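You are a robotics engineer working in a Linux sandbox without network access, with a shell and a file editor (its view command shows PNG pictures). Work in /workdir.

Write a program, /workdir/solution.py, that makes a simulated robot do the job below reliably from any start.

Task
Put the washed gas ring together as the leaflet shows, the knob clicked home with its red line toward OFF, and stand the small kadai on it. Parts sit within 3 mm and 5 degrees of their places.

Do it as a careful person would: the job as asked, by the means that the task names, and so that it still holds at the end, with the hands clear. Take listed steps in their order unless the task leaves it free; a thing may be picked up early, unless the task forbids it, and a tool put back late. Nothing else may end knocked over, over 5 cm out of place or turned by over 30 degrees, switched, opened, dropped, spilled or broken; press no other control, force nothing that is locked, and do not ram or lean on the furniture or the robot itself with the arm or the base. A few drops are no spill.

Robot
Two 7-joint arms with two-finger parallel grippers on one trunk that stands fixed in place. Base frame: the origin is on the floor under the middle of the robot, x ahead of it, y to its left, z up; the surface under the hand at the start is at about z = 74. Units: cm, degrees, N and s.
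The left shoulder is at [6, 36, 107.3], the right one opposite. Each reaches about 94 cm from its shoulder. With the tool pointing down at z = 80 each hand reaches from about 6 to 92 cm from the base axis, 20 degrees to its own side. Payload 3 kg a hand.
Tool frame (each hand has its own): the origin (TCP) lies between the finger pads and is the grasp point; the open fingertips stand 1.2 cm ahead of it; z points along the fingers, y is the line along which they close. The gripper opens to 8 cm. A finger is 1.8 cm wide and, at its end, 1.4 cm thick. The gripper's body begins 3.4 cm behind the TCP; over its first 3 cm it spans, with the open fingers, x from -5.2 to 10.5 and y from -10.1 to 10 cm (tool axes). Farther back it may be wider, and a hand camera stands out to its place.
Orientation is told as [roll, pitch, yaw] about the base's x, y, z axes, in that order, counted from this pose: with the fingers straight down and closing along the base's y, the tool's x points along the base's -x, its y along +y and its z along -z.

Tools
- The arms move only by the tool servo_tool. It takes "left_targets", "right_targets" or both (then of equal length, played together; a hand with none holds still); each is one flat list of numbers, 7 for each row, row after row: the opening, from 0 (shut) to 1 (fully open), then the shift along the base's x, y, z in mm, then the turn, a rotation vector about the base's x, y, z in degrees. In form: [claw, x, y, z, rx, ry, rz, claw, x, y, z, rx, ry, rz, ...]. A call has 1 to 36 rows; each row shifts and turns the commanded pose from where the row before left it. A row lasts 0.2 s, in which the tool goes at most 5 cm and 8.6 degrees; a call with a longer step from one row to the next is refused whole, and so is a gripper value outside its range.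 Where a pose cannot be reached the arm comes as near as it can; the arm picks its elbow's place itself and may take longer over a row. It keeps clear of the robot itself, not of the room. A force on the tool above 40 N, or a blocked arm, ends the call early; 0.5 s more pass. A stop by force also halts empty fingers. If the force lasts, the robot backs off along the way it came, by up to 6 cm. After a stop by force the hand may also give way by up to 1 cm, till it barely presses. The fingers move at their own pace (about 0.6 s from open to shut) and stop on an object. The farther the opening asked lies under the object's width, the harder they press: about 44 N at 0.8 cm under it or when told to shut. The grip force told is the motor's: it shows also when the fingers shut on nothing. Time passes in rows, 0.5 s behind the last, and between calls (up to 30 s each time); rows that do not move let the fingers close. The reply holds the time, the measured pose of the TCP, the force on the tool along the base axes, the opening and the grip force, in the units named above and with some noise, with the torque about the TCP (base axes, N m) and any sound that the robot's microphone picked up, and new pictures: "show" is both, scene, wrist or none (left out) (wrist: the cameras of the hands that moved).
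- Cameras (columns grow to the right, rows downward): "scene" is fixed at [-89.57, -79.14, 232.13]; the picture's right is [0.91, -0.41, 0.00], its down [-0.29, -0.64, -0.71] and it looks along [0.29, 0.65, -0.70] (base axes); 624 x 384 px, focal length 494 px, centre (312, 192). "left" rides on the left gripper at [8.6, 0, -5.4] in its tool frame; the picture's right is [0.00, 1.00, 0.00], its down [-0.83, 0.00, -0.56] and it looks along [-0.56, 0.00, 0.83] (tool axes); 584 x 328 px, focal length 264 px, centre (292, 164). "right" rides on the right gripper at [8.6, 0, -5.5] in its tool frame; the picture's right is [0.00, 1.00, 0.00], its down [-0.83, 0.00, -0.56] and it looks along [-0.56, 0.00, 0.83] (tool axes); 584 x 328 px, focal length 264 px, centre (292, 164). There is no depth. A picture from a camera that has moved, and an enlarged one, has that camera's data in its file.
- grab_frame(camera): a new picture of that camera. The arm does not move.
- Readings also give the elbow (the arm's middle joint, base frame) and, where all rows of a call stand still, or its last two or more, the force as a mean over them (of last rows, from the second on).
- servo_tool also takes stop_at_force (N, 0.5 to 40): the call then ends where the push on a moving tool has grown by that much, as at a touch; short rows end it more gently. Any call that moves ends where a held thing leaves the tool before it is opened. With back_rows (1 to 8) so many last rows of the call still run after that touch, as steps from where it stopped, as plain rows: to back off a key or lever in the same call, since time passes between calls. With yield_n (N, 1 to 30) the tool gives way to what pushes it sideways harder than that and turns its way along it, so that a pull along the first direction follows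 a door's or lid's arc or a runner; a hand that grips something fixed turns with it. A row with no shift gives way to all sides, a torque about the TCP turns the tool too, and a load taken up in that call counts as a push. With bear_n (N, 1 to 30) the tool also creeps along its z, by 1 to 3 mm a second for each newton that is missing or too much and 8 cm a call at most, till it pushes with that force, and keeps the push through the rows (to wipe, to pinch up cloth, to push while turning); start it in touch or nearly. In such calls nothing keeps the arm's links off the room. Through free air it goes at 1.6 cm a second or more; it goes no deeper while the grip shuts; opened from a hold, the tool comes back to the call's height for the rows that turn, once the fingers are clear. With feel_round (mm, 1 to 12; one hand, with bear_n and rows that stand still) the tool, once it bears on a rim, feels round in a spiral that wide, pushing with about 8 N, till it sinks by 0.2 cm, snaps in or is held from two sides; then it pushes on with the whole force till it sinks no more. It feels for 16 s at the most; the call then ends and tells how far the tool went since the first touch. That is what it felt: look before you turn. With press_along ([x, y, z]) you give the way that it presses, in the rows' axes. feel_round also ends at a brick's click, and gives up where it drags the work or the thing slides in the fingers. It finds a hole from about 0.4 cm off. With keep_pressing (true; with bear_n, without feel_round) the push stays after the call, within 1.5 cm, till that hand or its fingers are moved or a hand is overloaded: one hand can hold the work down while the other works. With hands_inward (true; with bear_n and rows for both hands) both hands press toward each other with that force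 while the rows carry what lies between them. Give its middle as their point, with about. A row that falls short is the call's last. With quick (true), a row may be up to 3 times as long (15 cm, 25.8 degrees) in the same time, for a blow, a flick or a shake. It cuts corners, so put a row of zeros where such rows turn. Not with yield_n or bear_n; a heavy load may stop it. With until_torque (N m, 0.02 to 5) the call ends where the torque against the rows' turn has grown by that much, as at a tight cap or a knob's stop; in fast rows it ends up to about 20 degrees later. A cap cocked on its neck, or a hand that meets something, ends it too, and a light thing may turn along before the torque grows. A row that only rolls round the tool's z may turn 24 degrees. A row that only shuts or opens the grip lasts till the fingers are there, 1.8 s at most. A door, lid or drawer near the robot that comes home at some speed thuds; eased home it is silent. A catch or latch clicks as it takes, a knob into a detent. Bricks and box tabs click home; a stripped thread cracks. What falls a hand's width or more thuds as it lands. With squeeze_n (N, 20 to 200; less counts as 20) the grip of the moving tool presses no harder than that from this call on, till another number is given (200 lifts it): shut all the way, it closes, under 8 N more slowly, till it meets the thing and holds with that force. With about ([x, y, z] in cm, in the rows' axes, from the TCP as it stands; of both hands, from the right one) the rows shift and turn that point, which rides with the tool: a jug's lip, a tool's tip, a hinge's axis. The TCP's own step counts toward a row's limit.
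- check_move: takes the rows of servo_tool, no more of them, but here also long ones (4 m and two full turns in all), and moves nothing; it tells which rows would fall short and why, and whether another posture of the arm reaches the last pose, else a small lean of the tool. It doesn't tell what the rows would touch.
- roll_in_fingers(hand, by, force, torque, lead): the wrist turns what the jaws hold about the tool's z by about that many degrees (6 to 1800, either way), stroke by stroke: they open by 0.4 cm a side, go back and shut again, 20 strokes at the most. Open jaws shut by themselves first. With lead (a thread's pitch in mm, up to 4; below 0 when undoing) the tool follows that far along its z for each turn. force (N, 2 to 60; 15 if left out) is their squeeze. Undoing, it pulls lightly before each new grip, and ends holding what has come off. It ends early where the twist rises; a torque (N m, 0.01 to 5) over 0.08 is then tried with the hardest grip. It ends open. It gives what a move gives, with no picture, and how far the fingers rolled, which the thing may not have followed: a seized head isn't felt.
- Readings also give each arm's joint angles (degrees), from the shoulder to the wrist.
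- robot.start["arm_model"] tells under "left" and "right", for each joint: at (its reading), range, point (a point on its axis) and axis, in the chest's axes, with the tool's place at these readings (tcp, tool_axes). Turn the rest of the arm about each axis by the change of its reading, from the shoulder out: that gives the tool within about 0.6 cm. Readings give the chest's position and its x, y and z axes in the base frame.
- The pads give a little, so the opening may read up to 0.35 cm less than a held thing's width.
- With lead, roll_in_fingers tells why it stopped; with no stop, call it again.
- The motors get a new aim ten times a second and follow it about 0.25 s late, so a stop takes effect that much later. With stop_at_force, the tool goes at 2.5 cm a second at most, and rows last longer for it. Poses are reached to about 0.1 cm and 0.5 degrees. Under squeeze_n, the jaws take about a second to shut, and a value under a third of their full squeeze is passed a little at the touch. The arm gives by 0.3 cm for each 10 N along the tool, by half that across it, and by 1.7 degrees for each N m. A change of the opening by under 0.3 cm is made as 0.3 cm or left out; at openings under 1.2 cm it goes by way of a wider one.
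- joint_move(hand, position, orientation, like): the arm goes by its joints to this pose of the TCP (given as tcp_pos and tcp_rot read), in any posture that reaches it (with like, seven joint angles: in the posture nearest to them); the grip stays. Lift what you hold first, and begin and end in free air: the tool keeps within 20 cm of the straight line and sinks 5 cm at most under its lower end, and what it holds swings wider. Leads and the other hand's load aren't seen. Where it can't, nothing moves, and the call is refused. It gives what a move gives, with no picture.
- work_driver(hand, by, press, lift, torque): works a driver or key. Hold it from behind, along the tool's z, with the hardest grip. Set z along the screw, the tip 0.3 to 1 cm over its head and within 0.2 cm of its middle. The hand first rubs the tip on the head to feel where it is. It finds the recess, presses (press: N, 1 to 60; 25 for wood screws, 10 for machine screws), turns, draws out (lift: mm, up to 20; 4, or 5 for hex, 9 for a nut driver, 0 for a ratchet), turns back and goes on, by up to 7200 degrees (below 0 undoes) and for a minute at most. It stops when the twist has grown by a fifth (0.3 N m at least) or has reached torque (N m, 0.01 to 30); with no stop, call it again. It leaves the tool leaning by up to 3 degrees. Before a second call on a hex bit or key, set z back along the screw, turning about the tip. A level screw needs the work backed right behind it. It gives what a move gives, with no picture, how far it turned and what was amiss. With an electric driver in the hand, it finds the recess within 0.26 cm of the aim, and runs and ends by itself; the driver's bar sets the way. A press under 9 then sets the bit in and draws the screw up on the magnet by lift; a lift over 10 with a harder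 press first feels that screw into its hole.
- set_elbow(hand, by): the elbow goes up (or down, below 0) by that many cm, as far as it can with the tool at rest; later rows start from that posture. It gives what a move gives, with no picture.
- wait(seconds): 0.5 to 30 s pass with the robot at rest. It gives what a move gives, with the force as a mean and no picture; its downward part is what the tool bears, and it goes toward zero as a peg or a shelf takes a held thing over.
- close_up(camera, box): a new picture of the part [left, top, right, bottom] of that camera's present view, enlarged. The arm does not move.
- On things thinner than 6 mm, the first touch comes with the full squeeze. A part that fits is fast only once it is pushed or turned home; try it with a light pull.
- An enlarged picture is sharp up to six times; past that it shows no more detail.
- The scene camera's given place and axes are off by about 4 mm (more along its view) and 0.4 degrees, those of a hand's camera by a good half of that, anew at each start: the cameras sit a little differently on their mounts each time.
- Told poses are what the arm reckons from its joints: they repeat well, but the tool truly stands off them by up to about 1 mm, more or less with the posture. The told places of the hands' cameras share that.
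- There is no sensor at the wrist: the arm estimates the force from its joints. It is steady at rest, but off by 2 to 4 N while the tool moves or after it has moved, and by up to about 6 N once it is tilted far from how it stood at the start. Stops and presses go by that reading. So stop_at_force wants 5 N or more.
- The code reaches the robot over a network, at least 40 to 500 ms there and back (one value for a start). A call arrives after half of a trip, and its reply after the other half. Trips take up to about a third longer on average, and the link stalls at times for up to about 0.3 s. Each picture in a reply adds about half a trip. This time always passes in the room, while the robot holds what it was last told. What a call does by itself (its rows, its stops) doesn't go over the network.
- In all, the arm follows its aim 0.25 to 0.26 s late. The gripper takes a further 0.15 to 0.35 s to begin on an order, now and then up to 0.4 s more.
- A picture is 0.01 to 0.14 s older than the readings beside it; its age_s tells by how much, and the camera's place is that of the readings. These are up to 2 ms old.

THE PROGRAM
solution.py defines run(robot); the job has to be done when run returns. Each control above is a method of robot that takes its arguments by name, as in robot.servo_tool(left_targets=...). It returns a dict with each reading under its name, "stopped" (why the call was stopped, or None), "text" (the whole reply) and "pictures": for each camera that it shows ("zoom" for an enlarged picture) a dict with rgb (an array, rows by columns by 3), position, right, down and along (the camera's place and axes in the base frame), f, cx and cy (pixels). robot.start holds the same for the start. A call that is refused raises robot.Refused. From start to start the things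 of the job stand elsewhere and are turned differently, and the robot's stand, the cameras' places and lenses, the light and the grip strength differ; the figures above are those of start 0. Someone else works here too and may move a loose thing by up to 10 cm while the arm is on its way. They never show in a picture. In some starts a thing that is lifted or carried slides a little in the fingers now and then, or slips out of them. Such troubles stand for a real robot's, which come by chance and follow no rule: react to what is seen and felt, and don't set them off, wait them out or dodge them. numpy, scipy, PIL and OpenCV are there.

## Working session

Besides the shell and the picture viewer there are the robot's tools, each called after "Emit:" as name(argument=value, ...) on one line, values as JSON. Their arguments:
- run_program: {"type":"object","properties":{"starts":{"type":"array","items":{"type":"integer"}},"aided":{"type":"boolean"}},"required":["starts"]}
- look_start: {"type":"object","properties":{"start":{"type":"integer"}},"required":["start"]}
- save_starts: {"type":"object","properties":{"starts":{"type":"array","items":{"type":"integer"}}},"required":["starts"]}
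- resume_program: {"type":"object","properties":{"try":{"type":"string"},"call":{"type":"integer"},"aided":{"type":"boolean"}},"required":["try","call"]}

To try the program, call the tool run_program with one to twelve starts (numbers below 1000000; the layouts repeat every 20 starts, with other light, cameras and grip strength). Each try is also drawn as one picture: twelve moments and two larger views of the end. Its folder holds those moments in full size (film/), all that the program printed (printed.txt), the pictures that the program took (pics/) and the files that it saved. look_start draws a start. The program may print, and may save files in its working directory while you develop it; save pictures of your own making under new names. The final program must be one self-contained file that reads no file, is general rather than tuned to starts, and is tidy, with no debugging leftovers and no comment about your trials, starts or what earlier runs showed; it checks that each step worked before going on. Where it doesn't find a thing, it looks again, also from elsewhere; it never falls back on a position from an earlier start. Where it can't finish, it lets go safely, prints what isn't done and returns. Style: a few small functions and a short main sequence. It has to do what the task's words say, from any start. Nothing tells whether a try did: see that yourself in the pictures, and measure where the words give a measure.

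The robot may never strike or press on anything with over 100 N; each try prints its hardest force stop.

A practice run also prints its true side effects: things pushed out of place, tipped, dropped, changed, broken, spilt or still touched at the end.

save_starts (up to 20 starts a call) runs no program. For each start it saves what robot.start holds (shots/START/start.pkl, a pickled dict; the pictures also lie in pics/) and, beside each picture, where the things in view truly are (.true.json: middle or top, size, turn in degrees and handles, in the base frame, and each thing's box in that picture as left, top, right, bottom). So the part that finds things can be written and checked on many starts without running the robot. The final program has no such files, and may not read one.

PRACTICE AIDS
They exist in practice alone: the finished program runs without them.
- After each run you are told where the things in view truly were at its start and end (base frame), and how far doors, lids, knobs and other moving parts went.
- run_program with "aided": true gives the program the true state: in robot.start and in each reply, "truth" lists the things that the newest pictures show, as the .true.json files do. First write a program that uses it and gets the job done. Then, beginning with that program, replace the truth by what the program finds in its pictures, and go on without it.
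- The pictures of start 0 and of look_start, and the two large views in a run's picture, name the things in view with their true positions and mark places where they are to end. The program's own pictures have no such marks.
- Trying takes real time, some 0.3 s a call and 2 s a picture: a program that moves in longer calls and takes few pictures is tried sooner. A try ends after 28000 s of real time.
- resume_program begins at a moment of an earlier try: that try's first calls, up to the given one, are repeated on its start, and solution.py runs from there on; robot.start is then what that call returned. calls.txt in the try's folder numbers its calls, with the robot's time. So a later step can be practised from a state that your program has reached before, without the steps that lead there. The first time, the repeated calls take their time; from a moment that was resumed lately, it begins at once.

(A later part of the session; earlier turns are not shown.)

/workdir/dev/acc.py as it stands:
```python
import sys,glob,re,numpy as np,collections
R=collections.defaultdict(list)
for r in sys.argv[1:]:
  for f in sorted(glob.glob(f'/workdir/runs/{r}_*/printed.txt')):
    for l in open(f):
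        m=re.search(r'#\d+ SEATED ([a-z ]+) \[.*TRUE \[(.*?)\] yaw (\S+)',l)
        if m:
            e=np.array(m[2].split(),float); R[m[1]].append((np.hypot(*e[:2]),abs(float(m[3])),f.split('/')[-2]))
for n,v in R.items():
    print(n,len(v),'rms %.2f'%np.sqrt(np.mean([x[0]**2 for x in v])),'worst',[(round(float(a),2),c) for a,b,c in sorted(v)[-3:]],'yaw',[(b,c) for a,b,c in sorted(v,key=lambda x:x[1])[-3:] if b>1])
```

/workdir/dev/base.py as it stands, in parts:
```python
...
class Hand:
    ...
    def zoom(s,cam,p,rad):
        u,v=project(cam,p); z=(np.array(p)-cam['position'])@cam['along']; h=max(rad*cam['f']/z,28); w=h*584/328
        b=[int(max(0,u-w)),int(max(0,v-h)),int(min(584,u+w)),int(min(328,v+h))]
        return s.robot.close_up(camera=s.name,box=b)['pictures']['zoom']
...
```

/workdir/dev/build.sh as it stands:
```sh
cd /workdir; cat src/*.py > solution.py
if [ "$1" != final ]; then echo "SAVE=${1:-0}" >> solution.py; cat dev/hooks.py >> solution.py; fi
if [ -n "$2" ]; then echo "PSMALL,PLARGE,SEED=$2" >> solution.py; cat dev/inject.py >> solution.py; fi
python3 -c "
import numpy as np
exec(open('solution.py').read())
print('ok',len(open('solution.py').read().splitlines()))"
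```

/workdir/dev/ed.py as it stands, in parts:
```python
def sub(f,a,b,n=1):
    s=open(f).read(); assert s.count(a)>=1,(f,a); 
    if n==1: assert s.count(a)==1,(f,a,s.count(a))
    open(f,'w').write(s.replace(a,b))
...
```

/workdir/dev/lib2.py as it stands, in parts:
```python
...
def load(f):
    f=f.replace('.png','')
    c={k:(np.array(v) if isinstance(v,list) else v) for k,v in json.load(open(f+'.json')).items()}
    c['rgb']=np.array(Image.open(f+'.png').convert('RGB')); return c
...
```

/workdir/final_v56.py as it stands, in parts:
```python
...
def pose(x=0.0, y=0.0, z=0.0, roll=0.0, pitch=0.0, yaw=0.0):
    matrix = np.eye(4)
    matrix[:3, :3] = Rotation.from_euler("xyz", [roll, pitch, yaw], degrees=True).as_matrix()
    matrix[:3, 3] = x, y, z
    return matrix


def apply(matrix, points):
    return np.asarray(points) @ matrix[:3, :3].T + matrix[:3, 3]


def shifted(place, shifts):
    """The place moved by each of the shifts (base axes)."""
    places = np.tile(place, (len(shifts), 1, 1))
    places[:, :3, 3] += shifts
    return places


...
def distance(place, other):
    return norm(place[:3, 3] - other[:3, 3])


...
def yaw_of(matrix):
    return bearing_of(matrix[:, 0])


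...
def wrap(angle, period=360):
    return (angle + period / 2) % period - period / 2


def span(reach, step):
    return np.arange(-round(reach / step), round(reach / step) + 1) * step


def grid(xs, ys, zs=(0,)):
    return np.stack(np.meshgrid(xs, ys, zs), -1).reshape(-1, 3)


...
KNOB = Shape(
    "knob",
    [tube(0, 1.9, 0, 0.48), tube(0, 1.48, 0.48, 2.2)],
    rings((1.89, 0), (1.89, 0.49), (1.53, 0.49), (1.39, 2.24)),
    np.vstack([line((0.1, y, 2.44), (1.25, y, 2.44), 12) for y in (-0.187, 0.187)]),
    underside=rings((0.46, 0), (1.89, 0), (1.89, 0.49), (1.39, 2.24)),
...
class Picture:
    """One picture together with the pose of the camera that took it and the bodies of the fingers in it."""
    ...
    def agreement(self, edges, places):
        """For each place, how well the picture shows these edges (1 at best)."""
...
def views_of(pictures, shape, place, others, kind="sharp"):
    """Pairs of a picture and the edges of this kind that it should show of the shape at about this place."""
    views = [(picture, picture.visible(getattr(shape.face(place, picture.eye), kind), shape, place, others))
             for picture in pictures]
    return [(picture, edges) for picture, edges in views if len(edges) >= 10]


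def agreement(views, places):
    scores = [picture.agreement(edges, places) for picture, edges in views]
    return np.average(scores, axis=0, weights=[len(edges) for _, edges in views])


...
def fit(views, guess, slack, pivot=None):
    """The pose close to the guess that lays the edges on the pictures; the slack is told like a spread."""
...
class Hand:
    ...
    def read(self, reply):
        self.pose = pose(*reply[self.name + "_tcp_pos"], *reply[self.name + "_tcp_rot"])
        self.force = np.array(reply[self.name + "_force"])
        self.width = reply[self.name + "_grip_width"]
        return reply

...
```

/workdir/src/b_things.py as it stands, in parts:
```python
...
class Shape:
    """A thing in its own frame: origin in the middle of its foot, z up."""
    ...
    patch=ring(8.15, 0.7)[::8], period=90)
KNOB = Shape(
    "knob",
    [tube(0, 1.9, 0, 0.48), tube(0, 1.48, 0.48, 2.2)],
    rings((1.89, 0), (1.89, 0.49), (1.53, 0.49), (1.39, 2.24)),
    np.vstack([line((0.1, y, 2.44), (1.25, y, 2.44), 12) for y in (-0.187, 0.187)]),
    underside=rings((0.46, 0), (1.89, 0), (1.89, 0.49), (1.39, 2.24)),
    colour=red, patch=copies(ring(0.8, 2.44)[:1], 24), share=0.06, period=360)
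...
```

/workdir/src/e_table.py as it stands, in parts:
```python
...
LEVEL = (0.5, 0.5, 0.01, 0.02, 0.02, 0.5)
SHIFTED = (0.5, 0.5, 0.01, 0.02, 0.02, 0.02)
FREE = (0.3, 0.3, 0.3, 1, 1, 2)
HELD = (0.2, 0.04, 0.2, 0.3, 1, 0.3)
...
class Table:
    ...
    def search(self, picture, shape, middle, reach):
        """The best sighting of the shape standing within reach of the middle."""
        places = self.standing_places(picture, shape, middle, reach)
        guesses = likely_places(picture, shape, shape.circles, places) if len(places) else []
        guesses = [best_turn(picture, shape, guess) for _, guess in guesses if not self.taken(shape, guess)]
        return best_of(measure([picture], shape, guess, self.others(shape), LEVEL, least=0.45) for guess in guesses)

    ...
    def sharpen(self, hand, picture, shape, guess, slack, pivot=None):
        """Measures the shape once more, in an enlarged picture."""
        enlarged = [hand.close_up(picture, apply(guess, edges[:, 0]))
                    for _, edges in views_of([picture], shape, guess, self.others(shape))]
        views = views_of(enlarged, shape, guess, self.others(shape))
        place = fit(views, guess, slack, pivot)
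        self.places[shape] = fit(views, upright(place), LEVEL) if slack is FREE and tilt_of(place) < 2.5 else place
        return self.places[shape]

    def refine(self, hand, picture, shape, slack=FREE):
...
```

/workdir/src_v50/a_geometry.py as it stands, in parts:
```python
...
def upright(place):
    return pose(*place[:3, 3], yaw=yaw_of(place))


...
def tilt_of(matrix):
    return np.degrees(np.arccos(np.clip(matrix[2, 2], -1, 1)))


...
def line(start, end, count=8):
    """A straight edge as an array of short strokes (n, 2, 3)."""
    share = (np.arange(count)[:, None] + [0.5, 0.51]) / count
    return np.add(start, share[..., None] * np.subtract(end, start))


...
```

View /workdir/dev/m1.png

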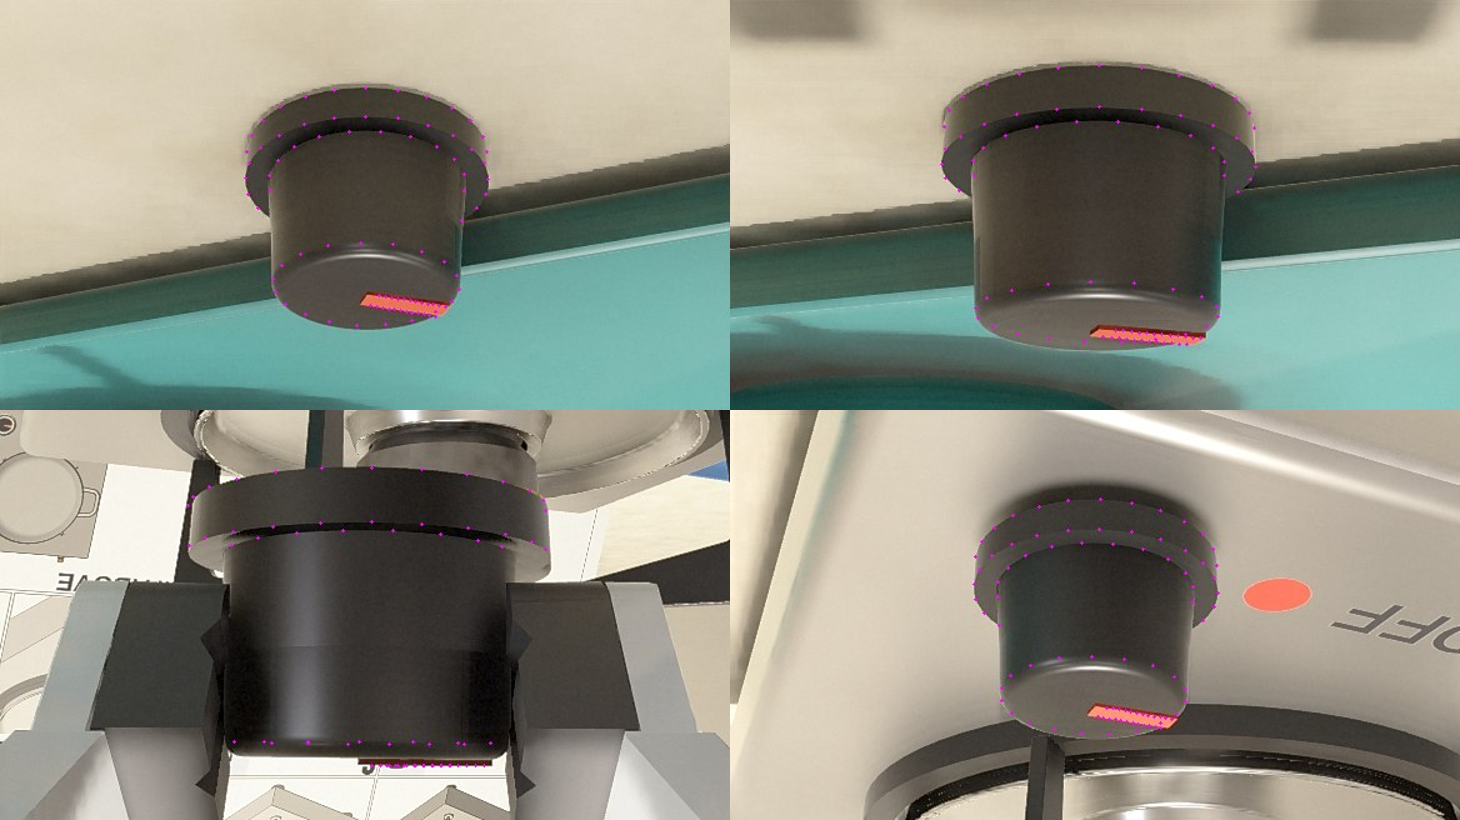

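```bash
cd /workdir; cat > dev/ky.py <<'E'
import glob,re,json,pickle,numpy as np,os
from PIL import Image
out=[]
for run in '027 028 037 048 049 051 053 054 055 057'.split():
  for d in sorted(glob.glob(f'/workdir/runs/{run}_*')):
    zs=sorted(glob.glob(d+'/pics/*zoom.png'))
    if not zs: continue
    th=None
    for l in open(d+'/printed.txt'):
        m=re.search(r'see (.) (o\d+) knob score \S+ vis \S+ \[(.*?) \| (.*?)\]  err \[(.*?)\] yaw (\S+) truetilt (\S+)',l)
        if not m or float(m[7])>6: continue
        if th is None: th=np.array([np.asarray(Image.open(z).convert('RGB').resize((73,41)),float) for z in zs]); th=255*(th/255)**.7
        o=np.asarray(Image.open(glob.glob(f'{d}/{m[2]}_*.jpg')[0]).resize((73,41)),float)
        z=zs[np.abs(th-o).mean((1,2,3)).argmin()]
        out.append(dict(id=d.split('/')[-1]+':'+m[2],zoom=z,pose=[float(x) for x in (m[3]+' '+m[4]).split()],err=float(m[6])))
pickle.dump(out,open('/workdir/dev/ky.pkl','wb')); print(len(out))
E
python3 dev/ky.py; cat runs/057_start1317/pics/204_zoom.json 2>/dev/null || cat $(ls runs/057_start1317/pics/*zoom.json | head -1)
```

```text
415
{"position": [28.67, 49.89, 89.59], "right": [0.3461, 0.9382, -0.0041], "down": [0.7752, -0.2835, 0.5646], "along": [0.5285, -0.1986, -0.8254], "f": 334.6, "cx": 296.4, "cy": 207.7, "age_s": 0.048}
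```

```bash
cd /workdir; cat > dev/ky2.py <<'E'
import pickle,json,sys
from PIL import Image
exec(open('/workdir/final_v56.py').read())
D=pickle.load(open('/workdir/dev/ky.pkl','rb'))
LINE=KNOB.sharp[len(KNOB.circles):]
R=[]
for e in D:
    k=json.load(open(e['zoom'][:-3]+'json')); C=np.eye(4); C[:3]=np.array([k['right'],k['down'],k['along'],k['position']]).T
    p=Picture(dict(k,rgb=np.asarray(Image.open(e['zoom']).convert('RGB'))),C)
    T=pose(*e['pose']); true=yaw_of(T)-e['err']
    # recentre on the nominal camera
    v=views_of([p],KNOB,T,[])
    if not v: continue
    pl=shifted(T,grid(span(.5,.04),span(.5,.04),span(.5,.1))@C[:3,:3].T); U=pl[agreement(v,pl).argmax()]
    U=fit(v,U,(.3,.3,.3,.02,.02,.02))
    view=np.degrees(np.arccos((C[:3,3]-apply(U,(0,0,2.4)))@U[:3,2]/norm(C[:3,3]-apply(U,(0,0,2.4)))))
    L=fit([(p,LINE)],U,(.01,.3,.01,.02,.02,10))
    L2=fit([(p,LINE)],U,(.01,.3,.01,.02,.02,3))
    R.append((view,e['err'],wrap(yaw_of(L)-true),wrap(yaw_of(L2)-true),distance(C,U)))
    e['U']=U; e['R']=R[-1]
pickle.dump(D,open('/workdir/dev/ky3.pkl','wb'))
R=np.array(R)
for lo,hi in ((0,35),(35,45),(45,55),(55,65),(65,75),(75,180)):
    s=R[(R[:,0]>=lo)&(R[:,0]<hi)]
    if len(s): print(lo,hi,len(s),'dist %.0f'%s[:,4].mean(),*['| rms %.2f max %.1f'%(np.sqrt((s[:,c]**2).mean()),abs(s[:,c]).max()) for c in (1,2,3)])
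for e in D:
    if '057_start1317' in e['id'] and 'R' in e: print(e['id'],np.round(e['R'],1))
E
python3 dev/ky2.py
```

```text
0 35 143 dist 18 | rms 0.88 max 2.6 | rms 0.46 max 1.4 | rms 0.62 max 2.3
35 45 23 dist 14 | rms 0.77 max 2.6 | rms 0.44 max 1.4 | rms 0.32 max 0.7
45 55 57 dist 14 | rms 0.70 max 2.0 | rms 0.71 max 3.3 | rms 0.58 max 1.9
55 65 178 dist 11 | rms 0.82 max 2.9 | rms 1.16 max 6.3 | rms 0.78 max 2.3
65 75 10 dist 12 | rms 1.13 max 3.0 | rms 0.83 max 1.5 | rms 0.73 max 1.0
75 180 4 dist 12 | rms 2.60 max 2.8 | rms 1.61 max 2.1 | rms 2.33 max 2.7
057_start1317:o036 [64.4 -2.8  0.4 -0.2 17.4]
057_start1317:o037 [76.7 -2.   0.6 -0.3 13.6]
057_start1317:o038 [90.1 -2.8 -2.1 -2.7 11. ]
057_start1317:o039 [90.4 -2.7 -1.9 -2.6 11. ]
057_start1317:o042 [90.4 -2.8 -1.4 -2.7 11. ]
057_start1317:o043 [66.  -3.  -0.  -0.8 17.5]
```

```bash
cd /workdir; cp -r src src_v56; python3 - <<'E'
exec(open('/workdir/dev/ed.py').read())
sub(B,'''KNOB = Shape(
''','''RED_LINE = np.vstack([line((0.1, y, 2.44), (1.25, y, 2.44), 12) for y in (-0.187, 0.187)])
KNOB = Shape(
''')
sub(B,'''    np.vstack([line((0.1, y, 2.44), (1.25, y, 2.44), 12) for y in (-0.187, 0.187)]),
    underside''','''    RED_LINE,
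    underside''')
sub(E,'''FREE = (0.3''','''TURNED = (0.01, 0.3, 0.01, 0.02, 0.02, 6)
FREE = (0.3''')
sub(E,'''        self.places[shape] = fit(views, upright(place), LEVEL) if slack is FREE and tilt_of(place) < 2.5 else place
        return self.places[shape]
''','''        if slack is FREE and tilt_of(place) < 2.5:
            place = fit(views, upright(place), LEVEL)
            if shape is KNOB:       # the direction of its line alone tells its turn best
                place = pose(*place[:3, 3], yaw=yaw_of(fit([(view, RED_LINE) for view, _ in views], place, TURNED)))
        self.places[shape] = place
        return place
''')
E
sh dev/build.sh 0; grep -n "def sharpen" -A14 src/e_table.py
```

```text
ok 1329
106:    def sharpen(self, hand, picture, shape, guess, slack, pivot=None):
107-        """Measures the shape once more, in an enlarged picture."""
108-        enlarged = [hand.close_up(picture, apply(guess, edges[:, 0]))
109-                    for _, edges in views_of([picture], shape, guess, self.others(shape))]
110-        views = views_of(enlarged, shape, guess, self.others(shape))
111-        place = fit(views, guess, slack, pivot)
112-        if slack is FREE and tilt_of(place) < 2.5:
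113-            place = fit(views, upright(place), LEVEL)
114-            if shape is KNOB:       # the direction of its line alone tells its turn best
115-                place = pose(*place[:3, 3], yaw=yaw_of(fit([(view, RED_LINE) for view, _ in views], place, TURNED)))
116-        self.places[shape] = place
117-        return place
118-
119-    def refine(self, hand, picture, shape, slack=FREE):
120-        """Measures the shape anew where it was; says whether it is there."""
```

Emit:
run_program(starts=[1317,37,107,61,54], aided=true)

```text
start 1317: the program ran to its end; ended at 389 s after 248 calls; force stops 0; side effects: none; picture: runs/058_start1317/film.png
truly, at the start (base frame, cm): single gas ring middle [47.0, 12.0, 78.2], turned -84.0 degrees; round drip tray middle [36.7, 46.8, 75.0], turned -86.0 degrees; grey burner base middle [41.2, -8.5, 75.5], turned -89.0 degrees; brass flame ring middle [33.5, -6.7, 75.0], turned 80.0 degrees; black burner top middle [34.2, -15.4, 75.1], turned 4.0 degrees; four prong pot rest middle [54.0, 39.1, 77.4], turned -86.0 degrees; small aluminium kadai middle [54.8, -17.0, 77.5], turned -89.0 degrees; black gas ring knob middle [44.1, -33.0, 75.2], turned -38.0 degrees; gas ring leaflet middle [78.3, 14.7, 87.3], turned -86.0 degrees; teal drying tray middle [46.8, -17.1, 74.6], turned -89.0 degrees; blue drying tray middle [46.2, 42.2, 74.6], turned -86.0 degrees
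truly, at the end (base frame, cm): single gas ring middle [47.0, 12.0, 78.2], turned -84.0 degrees; round drip tray middle [49.7, 12.3, 80.6], turned -80.0 degrees; grey burner base middle [49.8, 12.2, 82.3], turned -85.0 degrees; brass flame ring middle [49.9, 12.2, 83.5], turned 90.0 degrees; black burner top middle [49.8, 12.3, 84.2], turned 8.0 degrees; four prong pot rest middle [49.8, 12.2, 83.0], turned -84.0 degrees; small aluminium kadai middle [49.8, 12.3, 89.1], turned -84.0 degrees; black gas ring knob middle [38.1, 3.5, 81.5], turned -85.0 degrees; blue drying tray middle [46.2, 42.2, 74.6], turned -86.0 degrees
.3]
 377.6 #244    see r o053 kadai score 0.61 vis 0.49 [49.88 12.26 85.97 | -0.0 -0.0 6.5]  err [ 0.08 -0.04 -0.03] yaw 0.5 truetilt 0
 381.3 #247    see r o054 kadai score 0.55 vis 0.82 [49.81 12.21 85.99 | -0.0 0.0 6.7]  err [ 0.01 -0.09 -0.01] yaw 0.7 truetilt 0
 381.3 #247 SEATED kadai [0.01 0.01 0.01 | -0.0 0.0 0.6] TRUE [ 0.03 -0.    0.  ] yaw 0 tilt 0
 389.1 #248 END cpu 33

start 37: the program ran to its end; ended at 494 s after 279 calls; force stops 0; side effects: none; picture: runs/058_start37/film.png
truly, at the start (base frame, cm): single gas ring middle [47.0, 12.0, 78.2], turned -84.0 degrees; grey burner base middle [41.2, -8.5, 75.5], turned -89.0 degrees; black burner top middle [34.2, -15.4, 75.1], turned 4.0 degrees; four prong pot rest middle [54.0, 39.1, 77.4], turned -86.0 degrees; small aluminium kadai middle [54.8, -17.0, 77.5], turned -89.0 degrees; black gas ring knob middle [44.1, -33.0, 75.2], turned -38.0 degrees; gas ring leaflet middle [78.3, 14.7, 87.3], turned -86.0 degrees; teal drying tray middle [46.8, -17.1, 74.6], turned -89.0 degrees; yellow napkin middle [66.1, -45.9, 74.6], its own corners [[58.7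, -45.8, 74.1], [48.4, -55.4, 74.2], [67.1, -39.7, 74.2], [85.5, -39.3, 74.9]], 54% lying open; blue drying tray middle [46.2, 42.2, 74.6], turned -86.0 degrees
truly, at the end (base frame, cm): single gas ring middle [47.0, 12.0, 78.2], turned -84.0 degrees; round drip tray middle [49.8, 12.3, 80.6], turned -89.0 degrees; grey burner base middle [49.8, 12.4, 82.3], turned -84.0 degrees; brass flame ring middle [49.9, 12.4, 83.5], turned 86.0 degrees; black burner top middle [49.9, 12.3, 84.2], turned 8.0 degrees; four prong pot rest middle [49.8, 12.2, 83.0], turned -84.0 degrees; small aluminium kadai middle [49.8, 12.4, 89.1], turned -84.0 degrees; black gas ring knob middle [38.1, 3.5, 81.5], turned -84.0 degrees; blue drying tray middle [46.2, 42.2, 74.6], turned -86.0 degrees
3  1.7]
 482.1 #275    see r o057 kadai score 0.62 vis 0.46 [49.78 12.39 86.00 | -0.0 -0.0 6.3]  err [-0.02 -0.01  0.  ] yaw 0.3 truetilt 0
 485.9 #278    see r o058 kadai score 0.53 vis 0.79 [49.74 12.41 85.99 | 0.0 0.0 7.0]  err [-0.06  0.01 -0.01] yaw 1.0 truetilt 0
 485.9 #278 SEATED kadai [-0.07 0.03 0.01 | 0.0 0.0 0.7] TRUE [0.04 0.1  0.  ] yaw 0 tilt 0
 494.0 #279 END cpu 43

start 107: the program ran to its end; ended at 426 s after 272 calls; force stops 0; side effects: none; picture: runs/058_start107/film.png
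truly, at the start (base frame, cm): single gas ring middle [66.5, 8.0, 78.2], turned -101.0 degrees; round drip tray middle [54.3, 47.4, 75.0], turned -90.0 degrees; grey burner base middle [56.5, -13.2, 75.5], turned -90.0 degrees; brass flame ring middle [49.5, -19.2, 75.0], turned -90.0 degrees; black burner top middle [56.5, -25.2, 75.1], turned -90.0 degrees; four prong pot rest middle [71.0, 38.6, 77.4], turned -90.0 degrees; small aluminium kadai middle [70.0, -22.0, 77.5], turned -90.0 degrees; black gas ring knob middle [60.4, -38.8, 75.2], turned 173.0 degrees; teal drying tray middle [62.0, -22.0, 74.6], turned -90.0 degrees; gas ring leaflet middle [93.0, 8.0, 87.3], turned -90.0 degrees; blue drying tray middle [63.4, 42.2, 74.6], turned -90.0 degrees
truly, at the end (base frame, cm): single gas ring middle [66.5, 8.0, 78.2], turned -101.0 degrees; round drip tray middle [69.3, 7.5, 80.6], turned -101.0 degrees; grey burner base middle [69.2, 7.5, 82.3], turned -102.0 degrees; brass flame ring middle [69.3, 7.5, 83.5], turned -98.0 degrees; black burner top middle [69.3, 7.5, 84.2], turned -70.0 degrees; four prong pot rest middle [69.3, 7.5, 83.0], turned -102.0 degrees; small aluminium kadai middle [69.3, 7.4, 89.1], turned -103.0 degrees; black gas ring knob middle [55.4, 2.5, 81.5], turned -101.0 degrees
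416.5 #268    see r o056 kadai score 0.60 vis 0.50 [69.26 7.37 86.09 | 0.0 -0.0 -10.1]  err [-0.04 -0.03  0.09] yaw 2.9 truetilt 0
 419.4 #271    see r o057 kadai score 0.58 vis 0.79 [69.21 7.44 86.14 | -0.0 0.0 -12.2]  err [-0.09  0.04  0.14] yaw 0.8 truetilt 0
 419.4 #271 SEATED kadai [-0.03 -0.04 0.16 | -0.0 0.0 -0.9] TRUE [ 0.07 -0.06  0.  ] yaw -2 tilt 0
 426.3 #272 END cpu 48

start 61: the program ran to its end; ended at 335 s after 232 calls; force stops 0; side effects: none; picture: runs/058_start61/film.png
truly, at the start (base frame, cm): single gas ring middle [52.9, 17.3, 78.2], turned 92.0 degrees; round drip tray middle [35.8, 53.9, 75.0], turned -91.0 degrees; grey burner base middle [40.6, -2.6, 75.5], turned 111.0 degrees; brass flame ring middle [34.9, -10.8, 75.0], turned -88.0 degrees; black burner top middle [42.1, -16.6, 75.1], turned -88.0 degrees; four prong pot rest middle [52.5, 44.9, 77.4], turned -91.0 degrees; small aluminium kadai middle [55.9, -9.6, 77.5], turned -90.0 degrees; black gas ring knob middle [37.2, -25.2, 75.6], turned -12.0 degrees; teal drying tray middle [47.5, -13.2, 74.6], turned -88.0 degrees; gas ring leaflet middle [78.0, 18.0, 87.3], turned -90.0 degrees; yellow napkin middle [66.1, -41.0, 74.6], its own corners [[58.6, -40.8, 74.1], [48.4, -50.4, 74.2], [67.1, -34.8, 74.2], [85.5, -34.3, 74.9]], 54% lying open; blue drying tray middle [45.0, 48.6, 74.6], turned -91.0 degrees
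truly, at the end (base frame, cm): single gas ring middle [52.9, 17.3, 78.2], turned 92.0 degrees; round drip tray middle [50.0, 17.2, 80.6], turned -87.0 degrees; grey burner base middle [50.1, 17.1, 82.3], turned 114.0 degrees; brass flame ring middle [50.1, 17.1, 83.5], turned -88.0 degrees; black burner top middle [50.1, 17.1, 84.2], turned -83.0 degrees; four prong pot rest middle [50.1, 17.1, 83.0], turned -87.0 degrees; small aluminium kadai middle [50.0, 17.1, 89.1], turned -87.0 degrees; black gas ring knob middle [62.3, 25.2, 81.5], turned 93.0 degrees; blue drying tray middle [45.0, 48.6, 74.6], turned -91.0 degrees
 0. ]
 325.6 #228    see l o051 kadai score 0.60 vis 0.51 [50.07 17.04 86.05 | 0.0 -0.0 2.7]  err [ 0.07 -0.06  0.05] yaw -0.3 truetilt 0
 329.0 #231    see l o052 kadai score 0.59 vis 0.83 [50.06 17.02 86.00 | 0.0 0.0 2.9]  err [ 0.06 -0.08 -0.  ] yaw -0.1 truetilt 0
 329.0 #231 SEATED kadai [-0.04 -0.08 0.01 | 0.0 0.0 0.5] TRUE [0.12 0.09 0.  ] yaw 1 tilt 0
 334.9 #232 END cpu 30

start 54: the program ran to its end; ended at 458 s after 295 calls; force stops 0; side effects: none; picture: runs/058_start54/film.png
truly, at the start (base frame, cm): single gas ring middle [43.6, 8.5, 78.2], turned -88.0 degrees; round drip tray middle [37.4, 43.7, 75.0], turned -90.0 degrees; grey burner base middle [42.0, -11.9, 75.5], turned -88.0 degrees; brass flame ring middle [35.3, -18.2, 75.0], turned -88.0 degrees; black burner top middle [42.5, -23.9, 75.1], turned -88.0 degrees; four prong pot rest middle [54.2, 34.9, 77.4], turned -90.0 degrees; small aluminium kadai middle [55.9, -20.1, 77.5], turned -88.0 degrees; black gas ring knob middle [37.1, -39.3, 75.2], turned 36.0 degrees; gas ring leaflet middle [77.9, 13.0, 87.3], turned -90.0 degrees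; teal drying tray middle [47.9, -20.5, 74.6], turned -88.0 degrees; blue drying tray middle [46.6, 38.5, 74.6], turned -90.0 degrees
truly, at the end (base frame, cm): single gas ring middle [43.6, 8.5, 78.2], turned -88.0 degrees; round drip tray middle [46.4, 8.6, 80.6], turned -85.0 degrees; grey burner base middle [46.5, 8.6, 82.3], turned -85.0 degrees; brass flame ring middle [46.5, 8.6, 83.5], turned -90.0 degrees; black burner top middle [46.5, 8.6, 84.2], turned -81.0 degrees; four prong pot rest middle [46.4, 8.6, 83.0], turned -88.0 degrees; small aluminium kadai middle [46.4, 8.6, 89.1], turned -88.0 degrees; black gas ring knob middle [34.1, 0.6, 81.5], turned -89.0 degrees; blue drying tray middle [46.6, 38.5, 74.6], turned -90.0 degrees
.3 -0.3]
 447.9 #291    see r o061 kadai score 0.61 vis 0.44 [46.54 8.68 86.05 | -0.0 -0.0 0.4]  err [0.14 0.08 0.05] yaw -1.6 truetilt 0
 450.8 #294    see r o062 kadai score 0.56 vis 0.80 [46.38 8.66 86.08 | 0.0 0.0 2.2]  err [-0.02  0.06  0.08] yaw 0.2 truetilt 0
 450.8 #294 SEATED kadai [-0.06 0.07 0.10 | 0.0 0.0 0.4] TRUE [ 0.01 -0.01  0.  ] yaw 0 tilt 0
 458.0 #295 END cpu 58
```

```bash
cd /workdir; for d in runs/058_*; do echo $d; grep -E "grip knob|knob score|SEATED knob|SETBACK|NOT SEATED|Error" $d/printed.txt | sed -E 's/\[[^]]*\|[^]]*\]//' | cut -c1-130; done; python3 dev/acc.py 058
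```

```text
runs/058_start107
  74.8 #47 SETBACK the part has slipped out of the fingers [56.54, -13.14, 78.03]
 321.9 #195 grip knob right  seat [55.44 2.58 80.28 | 0.0 0.0 78.7] lean 0 z 1.95 clear 1.2
 327.8 #199    see r o041 knob score 0.55 vis 0.73   err [ 0.03  0.07 -0.03] yaw 0.6 truetilt 0
 327.8 #200 grip knob right  seat [55.44 2.58 80.28 | 0.0 0.0 78.7] lean 0 z 1.95 clear 0.5
 334.2 #205    see r o042 knob score 0.54 vis 0.72   err [ 0.07  0.05 -0.04] yaw -0.1 truetilt 0
 337.8 #208    see r o043 knob score 0.57 vis 0.72   err [ 0.08  0.04 -0.01] yaw -0.0 truetilt 0
 346.4 #213    see r o044 knob score 0.55 vis 0.54   err [0.06 0.04 0.05] yaw -0.4 truetilt 0
 354.7 #218    see r o045 knob score 0.55 vis 0.54   err [ 0.09 -0.02  0.15] yaw -0.3 truetilt 4
 357.8 #223    see r o048 knob score 0.54 vis 0.54   err [0.03 0.07 0.02] yaw -0.2 truetilt 1
 377.5 #240    see r o049 knob score 0.53 vis 0.72   err [-0.03  0.14  0.01] yaw 0.3 truetilt 0
 377.5 #240 SEATED knob  TRUE [-0.02  0.05  0.  ] yaw 0 tilt 0
runs/058_start1317
 267.1 #167 grip knob right  seat [38.09 3.39 80.28 | 0.0 0.0 96.1] lean 0 z 2.75 clear 0.2
 272.8 #171    see r o037 knob score 0.57 vis 0.72   err [-0.1  -0.04 -0.02] yaw -0.8 truetilt 0
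 272.8 #172 grip knob right  seat [38.09 3.39 80.28 | 0.0 0.0 96.1] lean 30 z 2.19 clear 0.3
 280.6 #177    see r o038 knob score 0.52 vis 0.74   err [-0.08 -0.03 -0.06] yaw -0.1 truetilt 0
 284.5 #180    see r o039 knob score 0.50 vis 0.73   err [-0.06  0.03 -0.04] yaw 0.7 truetilt 0
 293.8 #185    see r o040 knob score 0.49 vis 0.58   err [-0.04 -0.1  -0.08] yaw -0.2 truetilt 0
 302.1 #190    see r o041 knob score 0.54 vis 0.58   err [-0.05 -0.15 -0.06] yaw 0.4 truetilt 0
 306.2 #195    see r o044 knob score 0.50 vis 0.58   err [-0.09 -0.14 -0.02] yaw 0.2 truetilt 1
 328.4 #212    see r o045 knob score 0.56 vis 0.74   err [-0.01 -0.06 -0.02] yaw 0.7 truetilt 0
 328.4 #212 SEATED knob  TRUE [-0.02 -0.06  0.  ] yaw -1 tilt 0
runs/058_start37
  42.1 #21 SETBACK the part has slipped out of the fingers [36.54, 46.92, 81.16]
 370.5 #201 grip knob right  seat [38.11 3.56 80.28 | 0.0 0.0 96.2] lean 0 z 2.75 clear 0.2
 376.4 #205    see r o042 knob score 0.55 vis 0.72   err [ 0.03  0.02 -0.06] yaw -0.1 truetilt 0
 376.4 #206 grip knob right  seat [38.11 3.56 80.28 | 0.0 0.0 96.2] lean 15 z 2.71 clear 0.3
 384.1 #211    see r o043 knob score 0.52 vis 0.73   err [ 0.01 -0.02  0.02] yaw 0.5 truetilt 0
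 388.1 #214    see r o044 knob score 0.55 vis 0.73   err [ 0.01 -0.03 -0.01] yaw 0.5 truetilt 0
 397.3 #219    see r o045 knob score 0.42 vis 0.66   err [-0.    0.02 -0.12] yaw 0.5 truetilt 0
 406.5 #224    see r o046 knob score 0.44 vis 0.67   err [0.05 0.07 0.  ] yaw 0.6 truetilt 2
 410.9 #229    see r o049 knob score 0.51 vis 0.66   err [ 0.    0.03 -0.06] yaw -0.0 truetilt 1
 435.5 #247    see r o050 knob score 0.56 vis 0.73   err [-0.05 -0.05  0.05] yaw -0.2 truetilt 0
 435.5 #247 SEATED knob  TRUE [-0.02 -0.06  0.  ] yaw 0 tilt 0
runs/058_start54
  23.3 #12 SETBACK the drip tray has been moved [37.41, 43.67, 79.61]
 214.3 #135 SETBACK the part has slipped out of the fingers [42.54, -23.8, 77.75]
 352.8 #219 grip knob right  seat [34.09 0.69 80.29 | 0.0 0.0 91.8] lean 0 z 1.95 clear 1.1
 360.9 #223    see r o046 knob score 0.58 vis 0.72   err [-0.03  0.07 -0.07] yaw -1.4 truetilt 0
 360.9 #224 grip knob right  seat [34.09 0.69 80.29 | 0.0 0.0 91.8] lean 0 z 1.95 clear 1.0
 363.7 #227    see r o047 knob score 0.56 vis 0.73   err [-0.07  0.05 -0.07] yaw 0.1 truetilt 0
 367.2 #230    see r o048 knob score 0.59 vis 0.73   err [-0.03  0.02 -0.05] yaw 0.1 truetilt 0
 375.6 #235    see r o049 knob score 0.54 vis 0.57   err [-0.09 -0.01  0.02] yaw 0.4 truetilt 0
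 385.4 #240    see r o050 knob score 0.50 vis 0.57   err [-0.08  0.03  0.01] yaw 1.0 truetilt 2
 388.2 #245    see r o053 knob score 0.51 vis 0.57   err [ 0.01 -0.03 -0.13] yaw 1.0 truetilt 0
 408.4 #263    see r o054 knob score 0.54 vis 0.73   err [ 0.05  0.06 -0.04] yaw 0.0 truetilt 0
 408.4 #263 SEATED knob  TRUE [-0.06 -0.03  0.  ] yaw -1 tilt 0
runs/058_start61
 226.6 #157 grip knob left  seat [62.36 25.13 80.29 | 0.0 0.0 -87.6] lean 0 z 1.95 clear 0.4
 234.0 #161    see l o036 knob score 0.53 vis 0.73   err [ 0.09  0.01 -0.  ] yaw -0.2 truetilt 0
 234.0 #162 grip knob left  seat [62.36 25.13 80.29 | 0.0 0.0 -87.6] lean 0 z 1.95 clear 0.2
 237.2 #165    see l o037 knob score 0.52 vis 0.72   err [ 0.06  0.   -0.  ] yaw 0.3 truetilt 0
 240.9 #168    see l o038 knob score 0.58 vis 0.72   err [0.07 0.05 0.  ] yaw 0.0 truetilt 0
 249.7 #173    see l o039 knob score 0.52 vis 0.55   err [-0.01  0.02  0.05] yaw -0.1 truetilt 0
 258.7 #178    see l o040 knob score 0.58 vis 0.55   err [-0.04  0.01  0.06] yaw 0.2 truetilt 1
 262.0 #183    see l o043 knob score 0.57 vis 0.55   err [-0.06 -0.05 -0.01] yaw -0.6 truetilt 1
 282.9 #200    see l o044 knob score 0.59 vis 0.72   err [ 0.1  -0.01 -0.02] yaw 0.5 truetilt 0
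 282.9 #200 SEATED knob  TRUE [-0.07 -0.13  0.  ] yaw 1 tilt 0
drip tray 5 rms 0.07 worst [(0.06, '058_start107'), (0.07, '058_start1317'), (0.11, '058_start61')] yaw []
burner base 5 rms 0.08 worst [(0.09, '058_start61'), (0.1, '058_start1317'), (0.11, '058_start54')] yaw []
flame ring 5 rms 0.13 worst [(0.13, '058_start37'), (0.15, '058_start61'), (0.16, '058_start1317')] yaw []
burner top 5 rms 0.09 worst [(0.09, '058_start61'), (0.11, '058_start54'), (0.13, '058_start37')] yaw []
pot rest 5 rms 0.08 worst [(0.09, '058_start61'), (0.1, '058_start1317'), (0.1, '058_start37')] yaw []
knob 5 rms 0.09 worst [(0.06, '058_start1317'), (0.07, '058_start54'), (0.15, '058_start61')] yaw []
kadai 5 rms 0.09 worst [(0.09, '058_start107'), (0.11, '058_start37'), (0.15, '058_start61')] yaw [(2.0, '058_start107')]
```

```bash
cd /workdir; sh dev/build.sh final; cp solution.py final_v59.py; wc -l solution.py; md5sum solution.py; awk 'length>120' solution.py | head; grep -n -i -E 'truth|open\(|pickle|import ' solution.py; python3 -m pyflakes solution.py 2>&1 | head
```

```text
ok 1219
1219 solution.py
5f82d44a133093701044097920062b0e  solution.py
6:from contextlib import suppress
7:from copy import copy
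8:from itertools import product
9:from operator import itemgetter
11:import cv2
12:import numpy as np
13:from numpy.linalg import inv, norm
14:from scipy.ndimage import map_coordinates
15:from scipy.optimize import least_squares
16:from scipy.spatial.transform import Rotation
python3.13: No module named pyflakes
```

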